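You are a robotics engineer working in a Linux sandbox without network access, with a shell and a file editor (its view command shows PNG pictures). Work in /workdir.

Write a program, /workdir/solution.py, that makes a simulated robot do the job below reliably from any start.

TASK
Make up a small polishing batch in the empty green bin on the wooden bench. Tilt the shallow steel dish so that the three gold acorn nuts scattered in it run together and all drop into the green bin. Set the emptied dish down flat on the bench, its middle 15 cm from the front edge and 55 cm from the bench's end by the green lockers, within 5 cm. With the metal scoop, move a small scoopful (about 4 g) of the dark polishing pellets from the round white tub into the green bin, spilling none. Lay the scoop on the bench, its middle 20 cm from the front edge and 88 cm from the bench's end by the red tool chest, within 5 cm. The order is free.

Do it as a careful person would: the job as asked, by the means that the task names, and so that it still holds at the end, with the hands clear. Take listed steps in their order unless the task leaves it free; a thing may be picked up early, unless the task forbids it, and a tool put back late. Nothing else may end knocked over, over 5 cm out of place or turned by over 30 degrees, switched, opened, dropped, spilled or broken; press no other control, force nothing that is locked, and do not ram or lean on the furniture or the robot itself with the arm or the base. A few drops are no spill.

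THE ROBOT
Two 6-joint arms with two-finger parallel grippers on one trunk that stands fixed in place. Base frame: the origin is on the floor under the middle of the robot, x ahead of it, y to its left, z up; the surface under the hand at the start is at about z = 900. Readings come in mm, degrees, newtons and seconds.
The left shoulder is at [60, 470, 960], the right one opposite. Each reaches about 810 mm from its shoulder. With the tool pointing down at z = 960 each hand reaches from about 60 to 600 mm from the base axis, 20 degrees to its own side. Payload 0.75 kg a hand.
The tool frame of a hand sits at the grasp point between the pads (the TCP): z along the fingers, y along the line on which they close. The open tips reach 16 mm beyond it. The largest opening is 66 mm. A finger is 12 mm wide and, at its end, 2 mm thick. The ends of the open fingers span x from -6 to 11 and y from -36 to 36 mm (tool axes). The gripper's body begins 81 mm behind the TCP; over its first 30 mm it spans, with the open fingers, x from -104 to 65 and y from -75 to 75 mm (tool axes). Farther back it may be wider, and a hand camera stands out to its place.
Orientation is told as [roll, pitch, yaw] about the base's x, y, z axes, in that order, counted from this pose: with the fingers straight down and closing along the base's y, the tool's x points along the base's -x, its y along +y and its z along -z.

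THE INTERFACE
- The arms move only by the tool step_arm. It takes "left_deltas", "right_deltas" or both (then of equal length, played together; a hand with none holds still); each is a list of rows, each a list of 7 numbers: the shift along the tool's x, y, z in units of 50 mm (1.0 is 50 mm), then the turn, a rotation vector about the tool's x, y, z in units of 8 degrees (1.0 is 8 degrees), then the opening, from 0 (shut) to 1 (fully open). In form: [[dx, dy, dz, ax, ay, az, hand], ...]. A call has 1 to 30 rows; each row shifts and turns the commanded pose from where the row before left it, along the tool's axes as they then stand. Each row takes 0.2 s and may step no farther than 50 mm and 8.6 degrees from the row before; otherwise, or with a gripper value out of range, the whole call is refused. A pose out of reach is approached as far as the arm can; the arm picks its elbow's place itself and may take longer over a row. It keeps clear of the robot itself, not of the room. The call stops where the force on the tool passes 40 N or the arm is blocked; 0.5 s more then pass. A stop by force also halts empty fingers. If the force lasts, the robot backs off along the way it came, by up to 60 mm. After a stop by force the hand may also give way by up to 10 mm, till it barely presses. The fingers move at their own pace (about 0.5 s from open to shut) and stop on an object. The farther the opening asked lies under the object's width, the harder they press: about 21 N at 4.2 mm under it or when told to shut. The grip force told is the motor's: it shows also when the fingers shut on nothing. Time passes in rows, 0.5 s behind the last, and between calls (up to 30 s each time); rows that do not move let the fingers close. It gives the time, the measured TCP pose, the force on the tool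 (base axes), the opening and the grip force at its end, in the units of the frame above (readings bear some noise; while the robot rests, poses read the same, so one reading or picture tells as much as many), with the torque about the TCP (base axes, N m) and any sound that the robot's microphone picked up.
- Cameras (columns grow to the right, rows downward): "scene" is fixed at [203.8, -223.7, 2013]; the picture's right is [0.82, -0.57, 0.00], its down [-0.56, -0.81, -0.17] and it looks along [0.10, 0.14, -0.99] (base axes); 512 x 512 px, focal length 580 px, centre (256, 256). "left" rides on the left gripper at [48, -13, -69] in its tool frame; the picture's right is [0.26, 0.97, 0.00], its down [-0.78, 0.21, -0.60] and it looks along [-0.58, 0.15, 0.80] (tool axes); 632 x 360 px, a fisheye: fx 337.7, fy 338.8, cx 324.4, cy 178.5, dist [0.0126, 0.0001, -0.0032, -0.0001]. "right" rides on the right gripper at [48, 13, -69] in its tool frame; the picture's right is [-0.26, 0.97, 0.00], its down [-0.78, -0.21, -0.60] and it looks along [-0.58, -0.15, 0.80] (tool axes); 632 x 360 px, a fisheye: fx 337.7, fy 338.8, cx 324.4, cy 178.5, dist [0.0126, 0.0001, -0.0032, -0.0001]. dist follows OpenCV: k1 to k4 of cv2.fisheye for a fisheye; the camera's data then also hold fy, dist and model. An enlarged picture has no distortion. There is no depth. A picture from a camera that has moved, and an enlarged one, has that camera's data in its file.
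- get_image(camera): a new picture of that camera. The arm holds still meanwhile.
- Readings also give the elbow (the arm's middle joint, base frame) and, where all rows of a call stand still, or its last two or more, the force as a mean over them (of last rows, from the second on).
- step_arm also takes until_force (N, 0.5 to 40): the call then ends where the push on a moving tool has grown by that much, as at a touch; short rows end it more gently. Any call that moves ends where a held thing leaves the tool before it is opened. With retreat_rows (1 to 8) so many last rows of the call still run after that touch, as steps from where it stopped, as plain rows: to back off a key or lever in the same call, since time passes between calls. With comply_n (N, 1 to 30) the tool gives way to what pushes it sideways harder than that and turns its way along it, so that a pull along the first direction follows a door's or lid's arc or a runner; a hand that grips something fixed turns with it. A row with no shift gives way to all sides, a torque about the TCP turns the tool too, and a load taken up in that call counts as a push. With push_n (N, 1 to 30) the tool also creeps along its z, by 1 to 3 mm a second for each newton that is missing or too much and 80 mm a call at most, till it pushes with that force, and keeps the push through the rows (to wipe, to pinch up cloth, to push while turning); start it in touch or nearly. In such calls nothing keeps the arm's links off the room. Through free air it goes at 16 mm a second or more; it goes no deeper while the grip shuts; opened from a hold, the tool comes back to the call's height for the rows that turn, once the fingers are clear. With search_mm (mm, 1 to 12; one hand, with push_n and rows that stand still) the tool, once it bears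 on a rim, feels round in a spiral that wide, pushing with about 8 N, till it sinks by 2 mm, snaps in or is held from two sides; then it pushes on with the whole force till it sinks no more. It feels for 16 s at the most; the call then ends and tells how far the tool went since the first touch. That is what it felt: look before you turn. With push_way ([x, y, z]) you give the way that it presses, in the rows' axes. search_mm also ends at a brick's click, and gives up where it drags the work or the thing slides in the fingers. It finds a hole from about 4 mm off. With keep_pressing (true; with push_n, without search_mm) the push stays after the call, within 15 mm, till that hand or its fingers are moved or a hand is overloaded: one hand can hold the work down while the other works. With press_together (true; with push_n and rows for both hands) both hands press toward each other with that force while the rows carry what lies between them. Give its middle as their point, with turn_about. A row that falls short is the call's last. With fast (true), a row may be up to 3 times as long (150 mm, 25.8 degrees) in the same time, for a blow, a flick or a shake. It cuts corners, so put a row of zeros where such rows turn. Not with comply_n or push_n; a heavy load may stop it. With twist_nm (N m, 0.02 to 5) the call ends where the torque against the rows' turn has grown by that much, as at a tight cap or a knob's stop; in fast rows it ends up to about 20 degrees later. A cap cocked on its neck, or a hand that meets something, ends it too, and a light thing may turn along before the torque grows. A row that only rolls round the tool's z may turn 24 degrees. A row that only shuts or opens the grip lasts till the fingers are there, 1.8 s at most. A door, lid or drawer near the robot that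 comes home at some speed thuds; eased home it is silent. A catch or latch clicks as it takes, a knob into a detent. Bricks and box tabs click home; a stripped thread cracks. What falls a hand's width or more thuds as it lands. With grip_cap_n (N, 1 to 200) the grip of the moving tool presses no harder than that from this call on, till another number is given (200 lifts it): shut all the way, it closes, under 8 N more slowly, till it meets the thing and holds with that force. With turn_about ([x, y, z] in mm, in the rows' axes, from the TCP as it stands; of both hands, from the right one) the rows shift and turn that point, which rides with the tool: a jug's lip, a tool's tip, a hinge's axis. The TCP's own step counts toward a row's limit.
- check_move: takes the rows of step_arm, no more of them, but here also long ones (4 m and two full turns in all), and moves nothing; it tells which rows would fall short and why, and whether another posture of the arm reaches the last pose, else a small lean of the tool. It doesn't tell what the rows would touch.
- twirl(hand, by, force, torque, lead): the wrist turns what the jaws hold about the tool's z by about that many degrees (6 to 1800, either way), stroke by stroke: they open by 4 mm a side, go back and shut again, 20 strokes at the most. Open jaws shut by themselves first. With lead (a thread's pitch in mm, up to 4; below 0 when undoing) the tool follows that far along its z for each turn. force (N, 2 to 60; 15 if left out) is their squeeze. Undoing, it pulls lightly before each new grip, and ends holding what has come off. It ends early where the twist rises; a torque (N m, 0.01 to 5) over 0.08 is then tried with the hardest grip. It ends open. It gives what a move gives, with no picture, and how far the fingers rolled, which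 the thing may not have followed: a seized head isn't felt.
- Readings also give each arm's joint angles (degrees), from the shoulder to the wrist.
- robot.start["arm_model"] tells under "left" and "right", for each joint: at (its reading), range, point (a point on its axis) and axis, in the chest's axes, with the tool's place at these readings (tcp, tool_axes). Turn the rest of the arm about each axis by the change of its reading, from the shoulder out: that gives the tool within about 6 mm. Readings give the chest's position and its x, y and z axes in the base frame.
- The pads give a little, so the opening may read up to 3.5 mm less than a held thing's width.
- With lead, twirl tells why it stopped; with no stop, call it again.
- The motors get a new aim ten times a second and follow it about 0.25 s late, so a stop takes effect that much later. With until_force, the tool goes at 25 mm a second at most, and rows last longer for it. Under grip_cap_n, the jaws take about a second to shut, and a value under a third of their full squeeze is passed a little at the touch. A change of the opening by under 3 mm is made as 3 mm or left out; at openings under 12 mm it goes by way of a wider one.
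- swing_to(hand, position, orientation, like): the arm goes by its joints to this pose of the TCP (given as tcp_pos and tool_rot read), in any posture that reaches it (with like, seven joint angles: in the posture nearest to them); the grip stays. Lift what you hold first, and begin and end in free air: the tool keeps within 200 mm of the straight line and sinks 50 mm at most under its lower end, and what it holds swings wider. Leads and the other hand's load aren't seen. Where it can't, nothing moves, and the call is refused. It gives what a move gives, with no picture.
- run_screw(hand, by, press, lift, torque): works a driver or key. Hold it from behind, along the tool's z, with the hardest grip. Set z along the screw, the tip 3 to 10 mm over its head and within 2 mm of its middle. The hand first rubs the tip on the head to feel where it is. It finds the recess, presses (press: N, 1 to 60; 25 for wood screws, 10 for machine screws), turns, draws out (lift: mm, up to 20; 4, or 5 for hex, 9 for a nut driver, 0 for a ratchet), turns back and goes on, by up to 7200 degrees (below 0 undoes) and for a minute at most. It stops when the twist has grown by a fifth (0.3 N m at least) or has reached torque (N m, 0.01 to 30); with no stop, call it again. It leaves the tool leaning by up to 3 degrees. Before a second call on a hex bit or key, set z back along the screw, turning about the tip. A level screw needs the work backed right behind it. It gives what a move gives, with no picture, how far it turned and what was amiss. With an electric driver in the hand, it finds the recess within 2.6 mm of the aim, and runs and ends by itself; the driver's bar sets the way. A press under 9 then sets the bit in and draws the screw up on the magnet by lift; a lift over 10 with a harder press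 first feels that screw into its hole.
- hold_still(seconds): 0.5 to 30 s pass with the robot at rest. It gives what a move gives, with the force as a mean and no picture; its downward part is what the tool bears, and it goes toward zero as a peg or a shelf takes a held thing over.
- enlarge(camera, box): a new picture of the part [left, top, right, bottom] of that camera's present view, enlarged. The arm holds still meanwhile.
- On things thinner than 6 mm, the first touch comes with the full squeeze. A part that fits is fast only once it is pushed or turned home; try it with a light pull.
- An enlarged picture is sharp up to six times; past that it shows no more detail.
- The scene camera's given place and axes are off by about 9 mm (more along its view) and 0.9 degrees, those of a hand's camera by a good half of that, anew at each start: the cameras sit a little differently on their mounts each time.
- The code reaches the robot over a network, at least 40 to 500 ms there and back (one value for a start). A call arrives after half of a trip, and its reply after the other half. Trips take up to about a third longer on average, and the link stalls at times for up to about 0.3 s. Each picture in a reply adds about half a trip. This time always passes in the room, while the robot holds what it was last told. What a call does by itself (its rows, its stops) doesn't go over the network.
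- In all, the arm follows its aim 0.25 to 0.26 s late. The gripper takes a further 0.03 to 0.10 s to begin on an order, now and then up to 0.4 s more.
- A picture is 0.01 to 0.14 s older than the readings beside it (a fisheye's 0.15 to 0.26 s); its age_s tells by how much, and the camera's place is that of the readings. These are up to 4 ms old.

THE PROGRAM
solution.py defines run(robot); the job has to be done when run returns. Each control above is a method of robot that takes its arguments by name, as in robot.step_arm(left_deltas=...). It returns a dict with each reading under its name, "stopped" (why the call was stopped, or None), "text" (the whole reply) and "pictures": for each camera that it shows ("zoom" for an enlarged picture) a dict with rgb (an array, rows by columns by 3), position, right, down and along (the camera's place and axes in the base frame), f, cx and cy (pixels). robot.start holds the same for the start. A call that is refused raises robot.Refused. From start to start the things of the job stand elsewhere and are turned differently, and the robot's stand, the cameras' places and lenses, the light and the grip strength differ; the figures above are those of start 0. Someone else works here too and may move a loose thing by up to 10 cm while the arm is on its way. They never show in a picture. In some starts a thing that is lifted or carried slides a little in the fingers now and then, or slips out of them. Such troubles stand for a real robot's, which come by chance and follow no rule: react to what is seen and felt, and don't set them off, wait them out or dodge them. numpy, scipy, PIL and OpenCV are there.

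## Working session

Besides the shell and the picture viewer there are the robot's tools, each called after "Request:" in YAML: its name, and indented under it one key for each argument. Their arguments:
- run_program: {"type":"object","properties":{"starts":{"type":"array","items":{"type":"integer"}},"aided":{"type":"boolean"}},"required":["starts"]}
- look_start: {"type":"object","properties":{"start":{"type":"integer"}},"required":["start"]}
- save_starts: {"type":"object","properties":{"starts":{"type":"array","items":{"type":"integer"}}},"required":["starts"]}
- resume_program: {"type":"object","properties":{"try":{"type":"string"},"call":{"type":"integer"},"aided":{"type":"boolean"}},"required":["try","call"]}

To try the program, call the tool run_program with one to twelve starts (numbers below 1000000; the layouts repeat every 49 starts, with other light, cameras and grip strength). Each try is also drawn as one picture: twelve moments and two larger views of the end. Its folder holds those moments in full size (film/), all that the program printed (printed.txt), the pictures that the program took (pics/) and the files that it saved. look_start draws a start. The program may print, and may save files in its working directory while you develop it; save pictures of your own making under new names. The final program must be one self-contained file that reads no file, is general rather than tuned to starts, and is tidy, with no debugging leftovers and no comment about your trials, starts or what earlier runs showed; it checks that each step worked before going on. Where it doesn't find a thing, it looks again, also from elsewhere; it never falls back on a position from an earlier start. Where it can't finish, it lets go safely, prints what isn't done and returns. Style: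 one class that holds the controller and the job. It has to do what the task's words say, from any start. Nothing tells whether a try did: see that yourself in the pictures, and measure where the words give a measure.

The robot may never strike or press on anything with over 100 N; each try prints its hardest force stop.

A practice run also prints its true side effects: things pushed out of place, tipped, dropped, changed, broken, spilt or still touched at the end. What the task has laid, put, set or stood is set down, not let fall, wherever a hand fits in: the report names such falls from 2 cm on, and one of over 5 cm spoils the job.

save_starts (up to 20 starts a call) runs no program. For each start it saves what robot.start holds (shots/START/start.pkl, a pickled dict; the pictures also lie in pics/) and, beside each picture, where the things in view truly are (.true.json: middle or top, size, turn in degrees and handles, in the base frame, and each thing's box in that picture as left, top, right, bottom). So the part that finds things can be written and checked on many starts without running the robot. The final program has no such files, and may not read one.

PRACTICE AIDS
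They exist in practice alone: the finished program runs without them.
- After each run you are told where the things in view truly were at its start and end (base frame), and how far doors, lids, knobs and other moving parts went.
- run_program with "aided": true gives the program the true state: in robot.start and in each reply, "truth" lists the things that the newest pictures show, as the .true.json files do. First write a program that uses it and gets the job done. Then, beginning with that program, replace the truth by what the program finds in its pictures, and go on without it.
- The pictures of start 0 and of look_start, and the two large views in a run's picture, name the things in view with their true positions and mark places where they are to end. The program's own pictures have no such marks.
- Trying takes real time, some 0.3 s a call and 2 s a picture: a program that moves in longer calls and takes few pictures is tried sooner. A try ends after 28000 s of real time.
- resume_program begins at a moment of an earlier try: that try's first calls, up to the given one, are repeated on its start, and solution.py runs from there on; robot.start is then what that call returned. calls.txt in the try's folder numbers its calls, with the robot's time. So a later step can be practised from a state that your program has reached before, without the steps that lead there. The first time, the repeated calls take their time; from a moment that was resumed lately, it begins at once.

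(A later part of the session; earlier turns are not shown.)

```bash
cd /workdir/src; cat c_core.py
```

```text
class Job:
    """The controller of both arms and the job that they do."""

    def __init__(self, robot):
        self.robot = robot
        self.now = robot.start
        self.jaws = {hand: 1.0 for hand in SHOULDER}
        self.lead = {hand: np.zeros(6) for hand in SHOULDER}
        self.zero = {hand: np.zeros(6) for hand in SHOULDER}
        self.mount = {camera: np.zeros(6) for camera in ("scene", *SHOULDER)}
        self.wood, self.wide, self.things, self.held = {}, {}, {}, {}
        self.matches, self.watched, self.pattern, self.clutter = [], [], None, None
        self.front, self.ends = -np.inf, {}

    # ---- moving

    def read_pose(self, hand):
        roll, pitch, yaw = self.now[hand + "_tool_rot"]
        return np.array(self.now[hand + "_tcp_pos"], float), rz(yaw) @ ry(pitch) @ rx(roll) @ DOWN

    def read_joints(self, hand):
        return joints_for(hand, self.read_pose(hand))

    def joints(self, hand):
        return self.read_joints(hand) + self.zero[hand]

    def pose(self, hand):
        return tool_pose(hand, self.joints(hand))

    def rows(self, hand, path):
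        """Rows that ease the joints through a path, each joint aimed ahead by what its friction holds back."""
        q = self.joints(hand)
        aims = [tool_pose(hand, q - self.zero[hand] + self.lead[hand])]
        before_last = [q, *path][-2]
        for goal in [*path[:-1], *(before_last + share * (path[-1] - before_last) for share in (0.55, 0.85, 1))]:
            self.lead[hand] = np.clip(self.lead[hand] + 4 * (goal - q), FRICTION_LOW, FRICTION_HIGH)
            aims.append(tool_pose(hand, goal - self.zero[hand] + self.lead[hand]))
            q = goal
        aims = aims[:1] + between(aims, 48, 8.4)
        steps = [chain(inverse(a), b) for a, b in zip(aims, aims[1:])]
        return [[*(shift / 50).tolist(), *(spin_of(turn) / 8).tolist(), self.jaws[hand]] for shift, turn in steps]

    def play(self, paths, **options):
        """Follow a joint path with each hand named; tells whether they were followed to the end."""
        rows = {hand: self.rows(hand, path) for hand, path in paths.items()}
        count = max(map(len, rows.values()))
        for hand in rows:
            rows[hand] += [[0.0] * 6 + [self.jaws[hand]]] * (count - len(rows[hand]))
        for first in range(0, count, 30):
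            self.now = self.robot.step_arm(**{hand + "_deltas": rows[hand][first:first + 30] for hand in rows},
                                           **options)
            if self.now["stopped"]:
                self.lead.update({hand: np.zeros(6) for hand in rows})
                return False
        return True

    def move(self, hand, *poses, step=30.0, swing=6.0, **options):
        """Take the tool along straight lines through the poses."""
        path = between([self.pose(hand), *poses], step, swing)
        return self.play({hand: [joints_for(hand, pose) for pose in path]}, **options)

    def swing(self, goals):
        """Take each hand named straight to a set of joint values."""
        return self.play({hand: sweep(self.joints(hand), goal) for hand, goal in goals.items()})

    def overhead(self, hand, pose):
        """The pose raised over the clutter, as far as the arm reaches."""
        raised = [shifted(pose, max(height - pose[0][2], 0) * UP) for height in (1110, 1070, 1030)]
        return next((high for high in raised if ease(hand, [pose, high]) > 3), pose)

    def travel(self, hand, pose):
        """Take the empty hand up, across and down to a pose."""
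        if not (self.move(hand, self.overhead(hand, self.pose(hand)))
                and self.swing({hand: joints_for(hand, self.overhead(hand, pose))}) and self.move(hand, pose)):
            raise RuntimeError(f"the {hand} arm was stopped on its way")

    def park(self):
        """Take both hands out of the scene camera's view of the bench."""
        for _ in range(3):
            away = [hand for hand in SHOULDER if np.abs(self.joints(hand) - PARKED * MIRROR[hand]).max() > 10]
            for hand in away:
                if self.pose(hand)[0][2] < 1090:
                    self.move(hand, self.overhead(hand, self.pose(hand)))
            if not away or self.swing({hand: PARKED * MIRROR[hand] for hand in away}):
                return

    def grip(self, hand, opening):
        """Set the jaws and give the width that they come to."""
        self.jaws[hand] = opening
        self.now = self.robot.step_arm(**{hand + "_deltas": [[0.0] * 6 + [opening]] * 2})
        return self.now[hand + "_width"]

    # ---- seeing

    def camera_pose(self, view, zero, mount):
        if view.camera == "scene":
            return nudged(view.given, mount)
        return chain(tool_pose(view.camera, view.joints + zero), nudged(view.given, mount))

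    def correct(self, view):
        view.pose = self.camera_pose(view, self.zero.get(view.camera), self.mount[view.camera])
        return view

    def view_of(self, camera, picture):
        axes = np.transpose([picture["right"], picture["down"], picture["along"]])
        view = SimpleNamespace(camera=camera, rgb=picture["rgb"], tone=tones(picture["rgb"]),
                               given=(np.array(picture["position"], float), Rotation.from_matrix(axes).as_matrix()),
                               focal=np.array([picture["f"], picture.get("fy", picture["f"])]),
                               centre=np.array([picture["cx"], picture["cy"]]),
                               dist=picture["dist"] if picture.get("model") == "fisheye" else None)
        if camera != "scene":
            view.joints = self.read_joints(camera)
            view.given = chain(inverse(self.read_pose(camera)), view.given)
        if camera not in self.wood:
            self.wood[camera] = wood_tone(view.tone)
        view.tone = view.tone - self.wood[camera]
        return self.correct(view)

    def look(self, camera):
        self.wide[camera] = self.view_of(camera, self.robot.get_image(camera=camera)["pictures"][camera])
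        return self.wide[camera]

    def look_at(self, camera, point, radius):
        """An enlarged picture of what lies within a radius of a point."""
        wide = self.wide[camera]
        if camera != "scene":
            wide.joints = self.read_joints(camera)
        self.correct(wide)
        size = np.array(wide.tone.shape[1::-1])
        half = np.minimum(size / size.min() * radius * wide.focal[0] / np.linalg.norm(point - wide.pose[0]), size / 2)
        middle = np.clip(project(wide, point), half, size - half)
        reply = self.robot.enlarge(camera=camera, box=[int(v) for v in (*(middle - half), *(middle + half))])
        return self.view_of(camera, reply["pictures"]["zoom"])

    def map_grain(self):
        self.look("scene")
        tiles = [self.look_at("scene", np.array([480, y, BENCH]), 250) for y in (-480, -160, 160, 480)]
        patterns, seen = np.sum([grain(tile, tile.pose) for tile in tiles], 0)
        self.pattern = (patterns / np.maximum(seen, 1), np.minimum(seen, 1)), tiles[0].pose, self.wide["scene"]

    def add_matches(self, view):
        reference, mapped_from, _ = self.pattern
        directions, points = register(view, reference)
        if len(points):
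            self.matches.append((view, directions, (points - mapped_from[0]) @ mapped_from[1], mapped_from))

    def calibrate(self):
        """Find the joints' zero errors and the cameras' true places that make all matches of grain agree."""
        def misses(x):
            zero, mount = dict(left=x[:6], right=x[6:12]), dict(left=x[12:18], right=x[18:24])
            scene = nudged(self.wide["scene"].given, x[24:])
            gaps = [(landing(self.camera_pose(view, zero[view.camera], mount[view.camera]), directions)
                     - landing(scene, from_above))[:, :2] for view, directions, from_above, _ in self.matches]
            return np.append(np.concatenate(gaps) / 3, x / leeway)

        for hand in SHOULDER:
            if sum(view.camera == hand for view, *_ in self.matches) < 4:
                return False
        leeway = np.array([1.5, 1, 1, 3, 2.5, 2.5] * 2 + [5, 5, 7, 0.6, 0.6, 0.6] * 2 + [8, 8, 14, 0.8, 0.8, 0.8])
        fit = least_squares(misses, np.zeros(30), x_scale=leeway, loss="soft_l1", ftol=1e-4)
        self.zero = dict(left=fit.x[:6], right=fit.x[6:12])
        self.mount = dict(left=fit.x[12:18], right=fit.x[18:24], scene=fit.x[24:])
        return 3 * np.median(np.abs(fit.fun[:-30])) < 2.5

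    def measure_front(self):
        """Where the wood begins, by the vote of many views, as some show the shelf under the bench too."""
        views = [self.look("scene"), *(self.correct(view) for view, *_ in self.matches)]
        edges = [edge_along(sample(view, is_wood(view), MAP[:150]),
                            sample(view, np.ones(view.tone.shape[:2]), MAP[:150]), MAP[:, 0, 0], 10) for view in views]
        edges = [edge for edge in edges if edge is not None]
        if not edges:
            raise RuntimeError("the bench's front edge was not found")
        self.front = np.median(edges)

    def measure_end(self, hand):
        """Where the wood ends on a hand's side, if its camera shows that."""
        view, y = self.look(hand), np.sign(SHOULDER[hand][1]) * np.arange(1600, 500, -CELL)
        ground = ground_at(self.front + np.arange(15, 120, CELL), y).transpose(1, 0, 2)
        lit, warm = sample(view, view.tone[..., 2] > -0.9, ground) > 0.99, sample(view, view.tone[..., 0], ground)
        wood = lit & (np.abs(warm) < 0.2)
        return edge_along(np.abs(warm - np.median(warm[wood])) < 0.14, lit, y, 20) if wood.sum() > 500 else None

    def survey(self):
        """Calibrate, and measure where the bench begins and ends."""
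        self.park()
        self.map_grain()
        for shift in ([0, 0, 0, 0, 0, 0], [12, 4, -4, 0, 0, 25], [-12, 8, -8, 0, 0, -25]):
            for posture in CALIBRATION_POSTURES:
                self.swing({hand: (posture + shift) * MIRROR[hand] for hand in SHOULDER})
                for hand in SHOULDER:
                    self.add_matches(self.look(hand))
            if self.calibrate():
                break
        else:
            raise RuntimeError("the cameras could not be calibrated")
        self.park()
        self.measure_front()
        for shift in ([0, 0, 0, 0, 0, 0], [0, 0, 0, 0, -8, 30], [-10, 0, 0, 0, -8, -30]):
            missing = [hand for hand in SHOULDER if self.ends.get(hand) is None]
            if missing:
                self.swing({hand: (END_POSTURE[hand] + shift) * MIRROR[hand] for hand in missing})
                self.ends.update({hand: self.measure_end(hand) for hand in missing})
        self.park()
        if None in self.ends.values():
            raise RuntimeError("the bench's ends were not found")

    def evidence(self, view, name):
        """For each pixel +1 where it looks like the thing, -1 where it is bare bench, and else 0."""
        warm, green, light = view.tone.transpose(2, 0, 1)
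        rows, columns = np.mgrid[:len(warm), :warm.shape[1]]
        off_bench = landing(view.pose, rays(view, np.dstack([columns, rows])))[..., 0] < self.front + 2
        other = np.clip((-warm - 0.24) / 0.12, -1, 1)
        if name == "bin":
            image = np.where((green > 0.15) | (other < 0), np.clip((green - 0.25) / 0.15, -1, 1), 0)
            off_bench &= image < 0
        else:
            image = np.where((green > 0.3) | (light < -0.95), 0, other)
            image[(warm > 0.15) & (green > 0.08)] = name == "dish"
        if name == "tub":
            image[(blur(green, 2) > 0.03) & (green < 0.3) & (other > 0) & (light < -0.3)] = 3
        image[off_bench | (light < -0.95) & (image < 0)] = 0
        for thing in set(self.things) - {name, "bin"} if name in HAND_FOR else ():
            image[(silhouette(view, thing, self.things[thing]) > 0) & (image > 0)] = 0
        for thing in set(self.held) - {name}:
            hidden = silhouette(view, thing, chain(self.pose(HAND_FOR[thing]), self.held[thing]))
            image[cv2.dilate(hidden, disc(8)) > 0] = 0
        return image.astype(np.float32)

    def fit_on_bench(self, name, sights, guess, close=False):
        """Fit a thing's place and heading; from close by also the scoop's height and roll on its round bottom."""
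        def pose_of(x):
            dx, dy, turn, dz, roll = np.pad(x, (0, 5 - len(x)))
            rotation = rz(bearing(guess[1][:, 0]) + turn) @ rx(roll)
            return np.append(guess[0][:2] + [dx, dy], BENCH + dz) + SCOOP_AXIS - rotation @ SCOOP_AXIS, rotation

        sights = [(view, np.minimum(image, 1)) for view, image in sights]
        count = 5 if close else 2 if name == "tub" else 3
        return fit_outline(name, sights, pose_of, [6, 6, 5, 4, 15][:count], np.array([200, 200, 200, 5, 20])[:count])

    def find(self, name, *hands):
        """Look for a thing with the scene camera and the hands' cameras: where it was, then all over the bench."""
        def guesses():
            if name in self.things:
                yield self.things[name]
            view = self.look("scene")
            sights = [(view, self.evidence(view, name))] + from_hands
            fits = [self.fit_on_bench(name, sights, guess) for guess in candidates(name, sights)]
            for pose, *_ in sorted(fits, key=lambda fit: 3 * fit[2] - fit[1])[:2]:
                if self.clutter is None or self.clearance(pose[0][None], *SHAPES) > 10:
                    yield pose

        from_hands = [(view, self.evidence(view, name)) for view in map(self.look, hands)]
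        for guess in guesses():
            view = self.look_at("scene", guess[0], 160)
            pose, confirmed, denied = self.fit_on_bench(name, [(view, self.evidence(view, name))] + from_hands, guess)
            if confirmed > 0.58 and denied < 0.3 * confirmed:
                self.things[name] = pose
                return True
        return False

    def search(self, name):
        """Find a thing with the hands out of the way, if need be with a hand's camera from several places."""
        self.park()
        if not self.find(name):
            hand = "left" if name in ("dish", "bin") else "right"
            found = any(self.swing({hand: posture * MIRROR[hand]}) and self.find(name, hand)
                        for posture in CALIBRATION_POSTURES)
            self.park()
            if not found:
                raise RuntimeError(f"the {name} was not found")
        return self.things[name]

    def map_clutter(self):
        """Note how far each pixel of the scene camera lies from anything on the bench that is not of the job."""
        view = self.look("scene")
        rows, columns = np.mgrid[:len(view.tone), :view.tone.shape[1]]
        taken = ~is_wood(view) & (landing(view.pose, rays(view, np.dstack([columns, rows])))[..., 0] > self.front + 8)
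        ours = np.max([silhouette(view, name, pose) for name, pose in self.things.items()], 0)
        taken = cv2.morphologyEx(np.uint8(taken & (cv2.dilate(ours, disc(3)) == 0)), cv2.MORPH_OPEN, np.ones((4, 4)))
        count, patches = cv2.connectedComponents(taken)
        beyond_shadows = np.bincount(patches[cv2.dilate(ours, disc(20)) == 0], minlength=count)
        taken &= beyond_shadows[patches] > 80
        mm_per_pixel = (view.pose[0][2] - BENCH) / view.focal[0]
        self.clutter = view, cv2.distanceTransform(1 - taken, cv2.DIST_L2, 3) * mm_per_pixel

    def clearance(self, points, *ignored):
        """How far some points stay from the clutter and from the things of the job."""
        view, room = self.clutter
        pixels = np.clip(project(view, points), 0, len(room) - 1).astype(int)
        gaps = [np.maximum(room[pixels[:, 1], pixels[:, 0]], points[:, 2] - CLUTTER_TOP)]
        for name in set(self.things) - set(ignored):
            x, y, z = np.abs(place(inverse(self.things[name]), points)).T
            length, width, height = SHAPES[name][0].max(0)
            across = np.hypot(x, y) - length if name == "tub" else np.maximum(x - length, y - width)
            gaps.append(np.maximum(across, z - height))
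        return np.min(gaps)
```

```bash
cd /workdir/src; cat c_pick.py c_work.py
```

```text
    def peer(self, hand, name, offsets, sight, rolls):
        """Bring a hand's camera to the first offset from a thing that it reaches, with the thing on a line of sight."""
        middle, turn = self.things[name]
        across, poses = turn[:, 1 if name == "dish" else 0], []
        for offset, roll in product(np.array(offsets), rolls):
            aimed = Rotation.align_vectors([-offset, rz(roll) @ across], [sight, [1, 0, 0]], [np.inf, 1])[0]
            poses.append(chain((middle + offset, aimed.as_matrix()), inverse(self.wide[hand].given)))
        self.jaws[hand] = 1.0
        self.swing({hand: joints_for(hand, max(poses, key=lambda pose: min(ease(hand, [pose]), 8)))})

    def inspect(self, name):
        """A close picture from above of the bin or the dish, and its pose in that picture."""
        for offset in ([-15, 20, 320], [-40, 0, 340], [0, 45, 300]):
            self.search(name)
            nearer = [offset + k * np.array([-22, 26, -13]) for k in range(4)]
            self.peer("left", name, nearer, BEYOND_FINGERS, (0, 180))
            view = self.look_at("left", self.things[name][0], 85)
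            pose, confirmed, denied = self.fit_on_bench(name, [(view, self.evidence(view, name))], self.things[name])
            self.park()
            if confirmed > 0.35 and denied < 0.2 and np.linalg.norm(pose[0] - self.things[name][0]) < 25:
                return view, pose
        raise RuntimeError(f"the {name} was not seen from above")

    def watch(self, hand):
        """Turn the idle hand's camera on the work, and keep its picture and the scene camera's for comparing."""
        self.peer(hand, *WATCH_POSTS[hand], BETWEEN_FINGERS, (0, 180, 30, 210, -30, 150))
        self.watched = [self.look("scene"), self.look(hand)]

    def stands(self, name):
        """Whether a thing still stands in its place; if it has been moved, bare bench shows where it was."""
        for before in self.watched:
            body = (silhouette(before, name, self.things[name]) > 0) & (self.evidence(before, name) > 0.5)
            bare = self.evidence(self.look(before.camera), name) < -0.5
            if np.sum(body & bare) > 0.1 * body.sum() + 30:
                self.find(name, self.watched[1].camera)
                return False
        return True

    def check_stands(self, name):
        if not self.stands(name):
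            raise RuntimeError(f"the {name} has been moved")

    # ---- taking up and setting down

    def holds(self, hand):
        return self.now[hand + "_width"] > 1.0 and self.now[hand + "_grip_force"] > 5

    def merit(self, name, grasp, way, *ignored):
        """The smallest margin of the joints, the gripper and the held thing along the thing's way."""
        tool = [chain(pose, grasp) for pose in way]
        margin = ease(HAND_FOR[name], tool)
        if margin < 0:
            return margin - 100
        gaps = [self.clearance(np.vstack([place(pose, GRIPPER) for pose in tool]), name) - 8,
                self.clearance(np.vstack([place(pose, np.vstack(SHAPES[name])[::3]) for pose in way]), name, *ignored)]
        return min(margin, 2 * min(gaps))

    def merit_at(self, name, grasp, pose):
        return self.merit(name, grasp, [shifted(pose, 60 * UP), pose])

    def grasp(self, name):
        return inverse(self.held[name])

    def check_hold(self, name, arrived):
        if not self.holds(HAND_FOR[name]):
            raise RuntimeError(f"the {name} is not in the hand")
        if not arrived:
            raise RuntimeError(f"the {name} was stopped on its way")

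    def carry(self, name, *poses, step=25.0, swing=6.0):
        """Take the held thing through poses."""
        hand = HAND_FOR[name]
        way = between([chain(self.pose(hand), self.held[name]), *poses], step, swing)
        self.check_hold(name, self.play({hand: [joints_for(hand, chain(pose, self.grasp(name))) for pose in way]}))

    def bring(self, name, pose):
        """Take the held thing by the joints to a pose, in an arc that clears what stands between."""
        def score(rise):
            points = np.vstack([place(tool_pose(hand, q), body) for q in straight + rise * arc])
            return min(self.clearance(points, name), points[:, 2].min() - BENCH - 40, 30) - 0.1 * rise

        hand = HAND_FOR[name]
        straight = sweep(self.joints(hand), joints_for(hand, chain(pose, self.grasp(name))))
        arc = np.sin(np.linspace(0, np.pi, len(straight) + 1))[1:, None] * [0, -1, 0, 0, 0, 0]
        body = np.vstack([place(self.held[name], np.vstack(SHAPES[name])), GRIPPER])
        self.check_hold(name, self.play({hand: straight + max(range(0, 25, 4), key=score) * arc}))

    def sight_scoop(self, grasp):
        """The scoop's pose as the camera of the hand that is to take it sees it from close by."""
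        seen = self.things["scoop"]
        lookouts = [chain(seen, ([-15, 0, 33] - distance * grasp[1][:, 2], grasp[1])) for distance in (85, 70, 55)]
        self.travel("right", max(lookouts, key=lambda pose: min(ease("right", [pose]), 3)))
        view = self.look("right")
        pose, confirmed, denied = self.fit_on_bench("scoop", [(view, self.evidence(view, "scoop"))], seen, close=True)
        if confirmed < 0.35 or denied > 0.12 or np.linalg.norm(pose[0] - seen[0]) > 30:
            raise RuntimeError("the scoop has been moved")
        return pose

    def refit_scoop(self):
        """Measure how the scoop sits between the fingers, in whose plane it may slide and turn, if it shows there."""
        def pose_of(x):
            return chain(tool, chain((np.array([x[0], 0, x[1]]), ry(x[2])), self.held["scoop"]))

        view, tool = self.look("right"), self.pose("right")
        pose, confirmed, denied = fit_outline("scoop", [(view, self.evidence(view, "scoop"))], pose_of, [3, 5, 8],
                                              np.array([8, 12, 20]))
        if confirmed < 0.15 or denied > 0.15:
            return False
        self.held["scoop"] = chain(inverse(tool), pose)
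        return True

    def take(self, name, grasp):
        """Grip and lift a thing; the grasp is the tool's pose in the thing's frame."""
        hand = HAND_FOR[name]
        self.jaws[hand] = OPENING[name]
        if name == "scoop":
            pose = self.sight_scoop(grasp)
        else:
            pose = self.things[name]
            self.travel(hand, chain(pose, shifted(grasp, 60 * UP)))
        for height in (40, 24, 10, 0):
            if not self.move(hand, chain(pose, shifted(grasp, height * UP)), step=15):
                raise RuntimeError(f"the fingers met something at the {name}")
            if height == 40:
                self.check_stands(name)
        self.grip(hand, 0.0)
        self.held[name] = inverse(grasp)
        if not (self.holds(hand) and (self.refit_scoop() if name == "scoop" else self.stands(name))):
            del self.held[name]
            raise RuntimeError(f"the {name} was not gripped as planned")
        self.carry(name, shifted(pose, 15 * UP), step=8)
        self.carry(name, shifted(pose, 100 * UP))

    def goal(self, name):
        if name == "dish":
            return np.array([self.front + 150, self.ends["left"] - 550, BENCH])
        return np.array([self.front + 200, self.ends["right"] + 880, BENCH])

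    def resting_places(self, name):
        """Poses near the goal from which the held thing can be taken again: the best, then the best of the unlike."""
        def score(pose):
            penalty = 0.3 * np.linalg.norm(pose[0] - self.goal(name)) + (name == "dish") * abs(bearing(pose[1][:, 0]))
            return min(*(self.merit_at(name, grasp, pose) for grasp in grasps), 20) - penalty

        grasps = [self.grasp(name)] + DIGGING_GRASPS[:1] * (name == "scoop")
        headings = range(0, 360, 15) if name == "scoop" else (0, -10, 10, -20, 20)
        poses = sorted(((self.goal(name) + [dx, dy, 0], rz(heading))
                        for dx, dy, heading in product((0, -20, 20), (0, -20, 20), headings)), key=score, reverse=True)
        for _ in range(3):
            yield poses[0]
            poses = [pose for pose in poses if np.linalg.norm(place(pose, NOSE) - place(poses[0], NOSE)) > 25]

    def put_down(self, name, pose):
        hand = HAND_FOR[name]
        self.bring(name, chain(self.overhead(hand, chain(pose, self.grasp(name))), self.held[name]))
        self.carry(name, shifted(pose, 45 * UP))
        if name == "scoop":
            self.refit_scoop()
        self.carry(name, shifted(pose, 12 * UP), step=12)
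        self.move(hand, chain(shifted(pose, -1 * UP), self.grasp(name)), step=5, until_force=10)
        self.things[name] = pose

    def get_rid_of(self, name):
        """Set the held thing down at its goal; if it gets to no place there, let it down where it is."""
        hand = HAND_FOR[name]
        for pose in self.resting_places(name):
            if not self.holds(hand) or self.attempt(self.put_down, name, pose):
                return
            self.move(hand, self.overhead(hand, self.pose(hand)), step=15)
        lowest = place(chain(self.pose(hand), self.held[name]), np.vstack(SHAPES[name]))[:, 2].min()
        self.move(hand, shifted(self.pose(hand), (BENCH - lowest) * UP), step=5, until_force=15)

    def release(self, name):
        """Open the fingers and take the hand away."""
        hand = HAND_FOR[name]
        self.grip(hand, OPENING[name])
        self.held.pop(name, None)
        pose = self.pose(hand)
        self.move(hand, shifted(pose, -6 * pose[1][:, 2]), shifted(pose, 60 * UP - 10 * pose[1][:, 2]), step=15)
        self.park()

    def attempt(self, step, *arguments):
        """Run a step and tell whether it came to its end."""
        try:
            step(*arguments)
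        except (RuntimeError, self.robot.Refused) as trouble:
            print(f"Interrupted: {trouble}")
            return False
        return True

    def handle(self, name, grasp, *work):
        """Take a thing, work with it, set it down at its goal and clear the hand; tells whether the work was done."""
        self.watch(OTHER[HAND_FOR[name]])
        done = self.attempt(self.take, name, grasp) and (not work or self.attempt(*work))
        if name in self.held:
            self.get_rid_of(name)
        self.release(name)
        return done

    # ---- the job

    def plan_dig(self, grasp, push):
        """The best way to plunge the scoop's nose to the tub's floor, push it ahead and lift out what it has taken."""
        stations = [(0, 115, 55), (-10, 62, 78), (-10, 45, 78), (-10, 6, 78), (0.6 * push - 10, 6, 78),
                    (0.9 * push - 10, 9, 60), (push - 10, 18, 45), (5, 60, 45), (0, 62, 78), (5, 62, 45), (0, 115, 55)]
        ways = [scoop_way(self.things["tub"][0], heading, stations) for heading in range(120, 270, 10)]
        return max(ways, key=lambda way: self.merit("scoop", grasp, way, "tub"))

    def plan_tipping(self, grasp, vessel):
        """The best way to tip the scoop out over a vessel, carried there as level as the arm allows."""
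        def way(heading, pitch):
            stations = [(-27, rim + 30, pitch), (-37, rim + 12, 82), (-39, rim + 12, 114)]
            return scoop_way(self.things[vessel][0], heading, stations)

        rim = SHAPES[vessel][0][:, 2].max()
        return way(*max(product(range(170, 260, 10), range(45, 80, 5)),
                        key=lambda plan: min(self.merit("scoop", grasp, way(*plan), vessel), 8) - 0.3 * plan[1]))

    def tip_scoop(self, vessel):
        """Empty the scoop into a vessel, unless that has been moved."""
        way = self.plan_tipping(self.grasp("scoop"), vessel)
        self.carry("scoop", way[0], step=12, swing=2)
        if not self.stands(vessel):
            return False
        self.carry("scoop", *way[1:], step=10, swing=2.5)
        self.robot.hold_still(seconds=1.5)
        self.carry("scoop", way[1], shifted(way[0], 20 * UP))
        return True

    def dig(self, push):
        way = self.plan_dig(self.grasp("scoop"), push)
        self.carry("scoop", way[0])
        self.check_stands("tub")
        self.carry("scoop", way[1])
        self.carry("scoop", way[2])
        self.attempt(lambda: self.carry("scoop", *way[3:7], step=6.4, swing=3))
        self.carry("scoop", *way[7:], swing=5)

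    def ladle(self, least, most):
        """Dig till the scoop holds the number of pellets asked for, and tip them into the bin.

        Digging works the scoop loose in the fingers, so one grip serves for a few digs only.
        """
        shown, = scoop_way(self.things["tub"][0], 185, [(5, 128, 55)])
        self.bring("scoop", shown)
        load, extra = 0, 0
        for digs_left in range(4, -1, -1):
            self.dig(min(2 * (least - load) + extra, 20))
            self.carry("scoop", shown, step=15, swing=4)
            pose = chain(self.pose("right"), self.held["scoop"])
            before, load = load, load_area(self.look_at("left", place(pose, NOSE), 55), pose) / PELLET_AREA
            extra = extra + 3 if load < before + 1 else 0
            if least <= load <= most:
                break
            if load > most or load < 0.5 and digs_left:
                self.tip_scoop("tub")
                load = 0
                if not digs_left:
                    return
        if not self.tip_scoop("bin"):
            self.carry("scoop", shown, step=12, swing=2)
            self.tip_scoop("tub")
            raise RuntimeError("the bin has been moved")

    def add_pellets(self):
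        """Move pellets till the bin holds a small scoopful."""
        count = len(pellets_in(*self.inspect("bin")))
        for _ in range(10):
            if count >= ENOUGH_PELLETS:
                return
            self.search("tub")
            scoop = self.search("scoop")
            grasp = max(DIGGING_GRASPS, key=lambda grasp: min(self.merit_at("scoop", grasp, scoop), 12))
            if self.merit_at("scoop", grasp, scoop) < -50:
                self.handle("scoop", max(SHIFTING_GRASPS, key=lambda grasp: self.merit_at("scoop", grasp, scoop)))
                continue
            self.handle("scoop", grasp, self.ladle, ENOUGH_PELLETS - count, MOST_PELLETS - count)
            count = len(pellets_in(*self.inspect("bin")))
        if count < ENOUGH_PELLETS:
            raise RuntimeError(f"the bin holds only {count} pellets")

    def plan_pour(self, grasp):
        """The best way to tilt the dish over one corner, in which the nuts gather, across the bin; and its merit."""
        middle, turn = self.things["bin"]
        plans = []
        for heading in range(-90, -185, -10):
            way = dish_way(middle, heading, [(120, 0), (85, 60), (67, 90), (65, 120)])
            askew = abs((heading - bearing(turn[:, 0])) % 180 - 90)
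            plans.append((min(self.merit("dish", grasp, way, "bin"), 8) - 0.1 * askew, way))
        return max(plans, key=lambda plan: plan[0])

    def pour(self):
        _, way = self.plan_pour(self.grasp("dish"))
        self.carry("dish", way[0], step=20, swing=4)
        self.check_stands("bin")
        self.carry("dish", *way[1:3], swing=4)
        self.carry("dish", way[3], swing=1.5)
        self.carry("dish", *way[2::-1], swing=8)

    def restore_bin(self, home):
        """If the falling nuts have pushed the bin far, hook the fingers behind its wall and draw it back."""
        middle, turn = self.search("bin")
        distance = np.linalg.norm(home - middle)
        if distance > 35:
            way = (home - middle) / distance
            to_wall = 1 / np.max(np.abs(way @ turn) / SHAPES["bin"][0].max(0))
            hook = middle + (to_wall - 28) * way + 59 * UP, ry(-35) @ DOWN
            self.jaws["left"] = 0.0
            self.travel("left", shifted(hook, 40 * UP))
            self.move("left", hook, shifted(hook, (distance + 15) * way), step=8)
            self.move("left", shifted(self.pose("left"), 50 * UP - 8 * way), step=15)
            self.park()

    def add_nuts(self):
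        """Pour from the dish till it is empty."""
        def score(grasp):
            room = np.linalg.norm((nuts - grasp[0] - [5, -12, 0])[:, :2], axis=1).min() - 24
            return min(self.merit_at("dish", grasp, dish), self.plan_pour(grasp)[0], room) - 0.05 * abs(grasp[0][0])

        for _ in range(6):
            view, dish = self.inspect("dish")
            nuts = nuts_in(view, "dish", dish)
            if not len(nuts):
                break
            self.things["dish"] = dish
            home, _ = self.search("bin")
            if self.handle("dish", max(DISH_GRASPS, key=score), self.pour):
                self.restore_bin(home)
        view, pose = self.inspect("bin")
        if len(nuts_in(view, "bin", pose)) < 3:
            raise RuntimeError("not all three nuts are seen in the bin")

    def tidy(self, name):
        """See that a thing lies at its goal, and else take it there."""
        for _ in range(4):
            pose = self.search(name)
            if np.linalg.norm((pose[0] - self.goal(name))[:2]) < 36:
                return
            grasps = DISH_GRASPS if name == "dish" else DIGGING_GRASPS + SHIFTING_GRASPS
            self.handle(name, max(grasps, key=lambda grasp: self.merit_at(name, grasp, pose)))
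        raise RuntimeError(f"the {name} is not at its goal")

    def prepare(self):
        self.survey()
        for name in SHAPES:
            self.search(name)
        self.map_clutter()

    def do(self):
        if not self.attempt(self.prepare):
            print("Not done: the whole job")
            return
        steps = {"moving the pellets": [self.add_pellets], "pouring the nuts": [self.add_nuts],
                 "laying the scoop in its place": [self.tidy, "scoop"],
                 "setting the dish in its place": [self.tidy, "dish"]}
        for title, step in steps.items():
            if not self.attempt(*step):
                print(f"Not done: {title}")
```

```bash
cd /workdir/src; cat a_geom.py a_shapes.py; cat harness.py x10.py build.sh
```

```text
"""Make up a polishing batch: a scoopful of pellets and three nuts go into the green bin.

The cameras and the arms' joints are first calibrated against the grain of the bench top. Things are
then found by fitting their outlines to the pictures, and are looked at again before each contact.
Lengths are in mm and angles in degrees; a pose is a pair (position, rotation matrix) in the base frame.
"""
from itertools import product
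from types import SimpleNamespace

import cv2
import numpy as np
from scipy.optimize import least_squares, minimize
from scipy.spatial.transform import Rotation

BENCH, CLUTTER_TOP = 900.0, 1040.0
UP = np.array([0.0, 0.0, 1.0])
DOWN = np.diag([-1.0, 1.0, -1.0])  # the tool pointing straight down

# The arms. Joint values are (yaw, shoulder, elbow, roll, pitch, twist); postures are the right arm's.
SHOULDER = {"left": np.array([60.0, 470.0, 960.0]), "right": np.array([60.0, -470.0, 960.0])}
MIRROR = {"left": np.array([-1, 1, 1, -1, 1, -1]), "right": np.ones(6)}
UPPER_ARM, FOREARM, HAND, CRANK = 305.9, 300.0, 200.0, 11.3
REACH = UPPER_ARM + FOREARM - 8  # nearer its full length the elbow may snap through
JOINT_LOW = np.array([-170, -100, 10, -170, 12, -170])
JOINT_HIGH = np.array([170, 68, 165, 170, 124, 170])
FRICTION_LOW = np.array([-0.25, -1.2, -0.6, -0.3, -0.5, -0.25])  # how far each joint trails its aim
FRICTION_HIGH = np.array([0.25, 0.35, 0.6, 0.3, 0.5, 0.25])
PARKED = np.array([-55, -30, 85, 0, 110, 0])
CALIBRATION_POSTURES = np.array([[-15, -10, 100, 35, 95, -35], [55, -15, 105, -50, 90, -115],
                                 [45, -10, 90, -45, 95, 10], [50, -5, 92, -20, 95, 110],
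                                 [-35, -40, 120, 40, 80, 115], [-20, 22, 60, 55, 115, 95]])
END_POSTURE = {"left": np.array([-10, -3, 64, -16, 113, 65]), "right": np.array([-42, 10, 48, -18, 98, 32])}
GRIPPER = np.array([[x, y, z] for x in (-104, -50, 0, 65) for y in (-28, 28) for z in (-81, -125)]
                   + [[x, y, z] for x in (-30, 35) for y in (-55, 55) for z in (-81, -111)]
                   + [[x, y, z] for x in (-40, 40) for y in (-40, 40) for z in (-160, -230)], float)

# A flat map of the bench's front part.
CELL = 2.0
MAP = np.stack(np.meshgrid(np.arange(150, 850, CELL), np.arange(-800, 800, CELL), [BENCH], indexing="ij"),
               -1)[:, :, 0]


def spin(vector):
    return Rotation.from_rotvec(np.radians(vector)).as_matrix()


def spin_of(rotation):
    return np.degrees(Rotation.from_matrix(rotation).as_rotvec())


def rx(angle):
    c, s = np.cos(np.radians(angle)), np.sin(np.radians(angle))
    return np.array([[1, 0, 0], [0, c, -s], [0, s, c]])


def ry(angle):
    c, s = np.cos(np.radians(angle)), np.sin(np.radians(angle))
    return np.array([[c, 0, s], [0, 1, 0], [-s, 0, c]])


def rz(angle):
    c, s = np.cos(np.radians(angle)), np.sin(np.radians(angle))
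    return np.array([[c, -s, 0], [s, c, 0], [0, 0, 1]])


def bearing(vector):
    return np.degrees(np.arctan2(vector[1], vector[0]))


def place(pose, points):
    return pose[0] + np.asarray(points, float) @ pose[1].T


def chain(first, second):
    return place(first, second[0]), first[1] @ second[1]


def inverse(pose):
    return -pose[1].T @ pose[0], pose[1].T


def shifted(pose, shift):
    return pose[0] + shift, pose[1]


def tool_pose(hand, q):
    upper, fore = rz(q[0]) @ ry(q[1] + CRANK), rz(q[0]) @ ry(q[1] + q[2])
    tool = fore @ rz(q[3]) @ ry(q[4]) @ rz(q[5])
    return SHOULDER[hand] + UPPER_ARM * upper[:, 2] + FOREARM * fore[:, 2] + HAND * tool[:, 2], tool


def joints_for(hand, pose):
    wrist = pose[0] - HAND * pose[1][:, 2] - SHOULDER[hand]
    span = np.clip(np.linalg.norm(wrist), 20, REACH)
    lean = np.arctan2(np.hypot(*wrist[:2]), wrist[2])
    upper = np.degrees(lean - np.arccos((UPPER_ARM ** 2 + span ** 2 - FOREARM ** 2) / (2 * UPPER_ARM * span)))
    fore = np.degrees(lean + np.arccos((FOREARM ** 2 + span ** 2 - UPPER_ARM ** 2) / (2 * FOREARM * span)))
    m = (rz(bearing(wrist)) @ ry(fore)).T @ pose[1]
    return np.array([bearing(wrist), upper - CRANK, fore - upper + CRANK, bearing(m[:, 2]),
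                     np.degrees(np.arccos(np.clip(m[2, 2], -1, 1))), bearing(m[2, :2] * [-1, 1])])


def sweep(start, goal, step=6.0):
    return np.linspace(start, goal, 2 + int(np.abs(goal - start).max() / step))[1:]


def between(poses, step=30.0, swing=6.0):
    """The poses after the first, filled in so that no step is longer or turns farther than given."""
    path = []
    for (p0, r0), (p1, r1) in zip(poses, poses[1:]):
        turn = spin_of(r0.T @ r1)
        count = int(np.ceil(max(np.linalg.norm(p1 - p0) / step, np.linalg.norm(turn) / swing, 1)))
        path += [(p0 + (p1 - p0) * k / count, r0 @ spin(turn * k / count)) for k in range(1, count + 1)]
    return path


def ease(hand, poses):
    """How far the arm stays from its joints' limits and its full length along a way; below zero it falls short."""
    poses = poses[:1] + between(poses, 40, 12)
    q = np.array([joints_for(hand, pose) for pose in poses])
    if len(q) > 1 and np.abs(np.diff(q, axis=0)).max() > 90:
        return -90.0
    span = max(np.linalg.norm(p - HAND * r[:, 2] - SHOULDER[hand]) for p, r in poses)
    return min((q - JOINT_LOW).min(), (JOINT_HIGH - q).min(), REACH - span)


def box(length, width, height):
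    along = np.linspace(-0.5, 0.5, 7)
    ring = [(a, b) for a in along for b in along if 0.5 in (abs(a), abs(b))]
    return np.array([[a * length, b * width, z] for a, b in ring for z in (0, height)])


def cone(foot, rim, height):
    return np.array([rz(a) @ [r, 0, z] for a in range(0, 360, 10) for r, z in ((foot, 0), (rim, height))])


def trough(*sections):
    """Points on arcs across the x axis, each given as (x, half the width, height of its ends)."""
    across = np.linspace(-1, 1, 13)
    return np.array([[x, width * np.sin(1.3 * a) / np.sin(1.3), 2 + (height - 2) * (1 - np.cos(1.3 * a)) / 0.73]
                     for x, width, height in sections for a in across])


def rod(height, *sections):
    return np.array([[x, 0, height] + rx(a) @ [0, 0, r] for x, r in sections for a in range(0, 360, 30)])


# The things as convex parts; each has its origin on the bench under its middle, the scoop its nose at +x.
BOWL = trough((-23, 35.5, 33), (15, 37.7, 33), (53, 38, 33), (70, 37.3, 28), (85, 36, 22), (97, 30.4, 15),
              (105, 20.6, 11), (109.5, 11, 7))
HANDLE = rod(24.7, (-109.5, 7), (-105, 9), (-95, 10), (-75, 9), (-45, 7.2), (-23, 5.7))
SHAPES = {"tub": [cone(74, 84, 80)], "bin": [box(160, 110, 60)], "dish": [box(120, 150, 25)], "scoop": [BOWL, HANDLE]}
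# Steel walls mirror the bench, so only what lies within their rim is sure to look like steel.
FACES = {**SHAPES, "dish": [box(120, 150, 25)[1::2]],
         "scoop": [np.vstack([BOWL[::13], BOWL[12::13], BOWL[-13:]]), HANDLE]}
SYMMETRY = {"tub": 1, "bin": 180, "dish": 180, "scoop": 360}

NOSE, SCOOP_AXIS, LIP = np.array([109.0, 0.0, 0.0]), np.array([0.0, 0.0, 37.0]), np.array([-60.0, -75.0, 25.0])

HAND_FOR, OTHER = {"scoop": "right", "dish": "left"}, {"right": "left", "left": "right"}
OPENING = {"scoop": 0.35, "dish": 0.45}
FINGER_TIP = np.array([4.0, 0.0, 16.0])
BEYOND_FINGERS, BETWEEN_FINGERS = [0.05, -0.3, 0.95], [0.0, 0.0, 1.0]  # lines of sight in a hand camera's axes
WATCH_POSTS = {"left": ("tub", [[-260, 305, 420], [-210, 340, 430]]), "right": ("bin", [[-80, -380, 300]])}
ENOUGH_PELLETS, MOST_PELLETS = 7, 10.5  # a pellet weighs 0.47 g
PELLET_AREA = 35.0  # what one adds to the picture of a load, in square mm


def scoop_grasp(side, turn, lean):
    """The tool pinching the bowl's flat back wall beside the handle, where the scoop cannot droop."""
    rotation = rx(-side * lean) @ rz(turn) @ DOWN
    return np.array([-22.0, 18.5 * side, 17.0]) - rotation @ FINGER_TIP, rotation


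def dish_grasp(along, lean):
    """The tool pinching the dish's left wall."""
    return np.array([along, 74.0, 23.5]), ry(-lean) @ DOWN


DIGGING_GRASPS = [scoop_grasp(side, -90, lean) for side in (-1, 1) for lean in (0, 12)]
SHIFTING_GRASPS = [scoop_grasp(side, 90, lean) for side in (1, -1) for lean in (0, 12)]
DISH_GRASPS = [dish_grasp(along, lean) for along in (0, -15, 15, -30, 30) for lean in (40, 30)]


def scoop_way(middle, heading, stations):
    """The scoop's poses with its nose at stations (ahead, height, pitch); a positive pitch has the nose down."""
    turns = [rz(heading) @ ry(pitch) for *_, pitch in stations]
    return [(middle + rz(heading) @ [ahead, 0, height] - turn @ NOSE, turn)
            for (ahead, height, _), turn in zip(stations, turns)]


def dish_way(middle, heading, stations):
    """The dish's poses at stations (height of its pouring corner, tilt), with the row of nuts aimed at a middle."""
    way = []
    for height, tilt in stations:
        facing = rz(heading + (110 - tilt) / 5.5)
        turn = facing @ ry(tilt) @ rz(120)
        way.append((middle + facing @ [-37, -24, height] - turn @ LIP, turn))
    return way


import pickle, time, traceback
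np.set_printoptions(precision=1, suppress=True, linewidth=220)
NAMES={'tub':'tub of tumbling media','bin':'finished bin','dish':'parts dish','scoop':'flour scoop'}
class Tap:
    def __init__(s,r): s.r=r; s.start=r.start; s.Refused=r.Refused; s.calls=[]; s.tr={}; s.note(r.start)
    def note(s,rep):
        t=rep.get('truth') or []
        if isinstance(t,dict): t=t['things']
        d={}
        for x in t: d.setdefault(x['name'],[]).append(x)
        s.tr.update(d); return {k:v for k,v in d.items() if k in NAMES.values() or 'nut' in k}
    def __getattr__(s,n):
        def f(**kw):
            rep=getattr(s.r,n)(**kw); t=s.note(rep)
            s.calls.append((n,kw if n!='step_arm' else {},{**{k:v for k,v in rep.items() if k not in('truth','text')},'tr':t}))
            if rep.get('stopped') and 'as much as was asked' not in rep['stopped']: print('STOP',len(s.calls),rep['stopped'][11:70])
            return rep
        return f
def T(j,name): return j.robot.tr[NAMES[name]][0]
def run(robot):
    j=Job(Tap(robot)); j.marks=[]
    try: experiment(j)
    except Exception: traceback.print_exc(limit=-3,file=__import__('sys').stdout)
    pickle.dump(dict(start={k:v for k,v in robot.start.items()},calls=j.robot.calls,marks=j.marks,state={k:getattr(j,k,None) for k in('zero','mount','wood','things','held','front','ends')}),open('log.pkl','wb'))
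def spy(j,extra=False):
    g=globals()
    def wrap(o,n,after):
        f=o[n] if isinstance(o,dict) else getattr(o,n)
        def w(*a,**k):
            r=f(*a,**k); after(r,*a); return r
        o.__setitem__(n,w) if isinstance(o,dict) else setattr(o,n,w)
    def mark(t,*x): j.marks.append((t,len(j.robot.calls)-1,*x)); print(t,end='; ')
    wrap(g,'pellets_in',lambda r,*a:mark('pel %d'%len(r)))
    wrap(g,'load_area',lambda r,v,p:mark('a%d'%r,v.pose,p))
    wrap(g,'nuts_in',lambda r,v,n,p:mark('%s nuts %d'%(n,len(r))))
    wrap(j,'release',lambda r,n:print('#%d'%len(j.robot.calls),end=' '))
    f=j.dig
    def dig(p): print('p%.0f'%p,end=' '); f(p)
    j.dig=dig
    f2=j.tip_scoop; f3=j.carry
    def tip(v):
        print('tip',v,end='; ')
        def carry(*a,**k):
            f3(*a,**k); j.look_at('left',place(chain(j.pose('right'),j.held['scoop']),NOSE)-20*UP,90); j.marks.append(('t',len(j.robot.calls)-1))
        if extra and v=='bin': j.carry=carry
        try: return f2(v)
        finally: j.carry=f3
    j.tip_scoop=tip
def experiment(j):
    spy(j); j.do(); print()
#!/bin/bash
cd /workdir/src; cat a_geom.py a_shapes.py b_vision.py c_*.py > ../dev/lib.py
cat ../dev/lib.py harness.py "$@" > ../solution.py; python3 -m py_compile ../solution.py
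```

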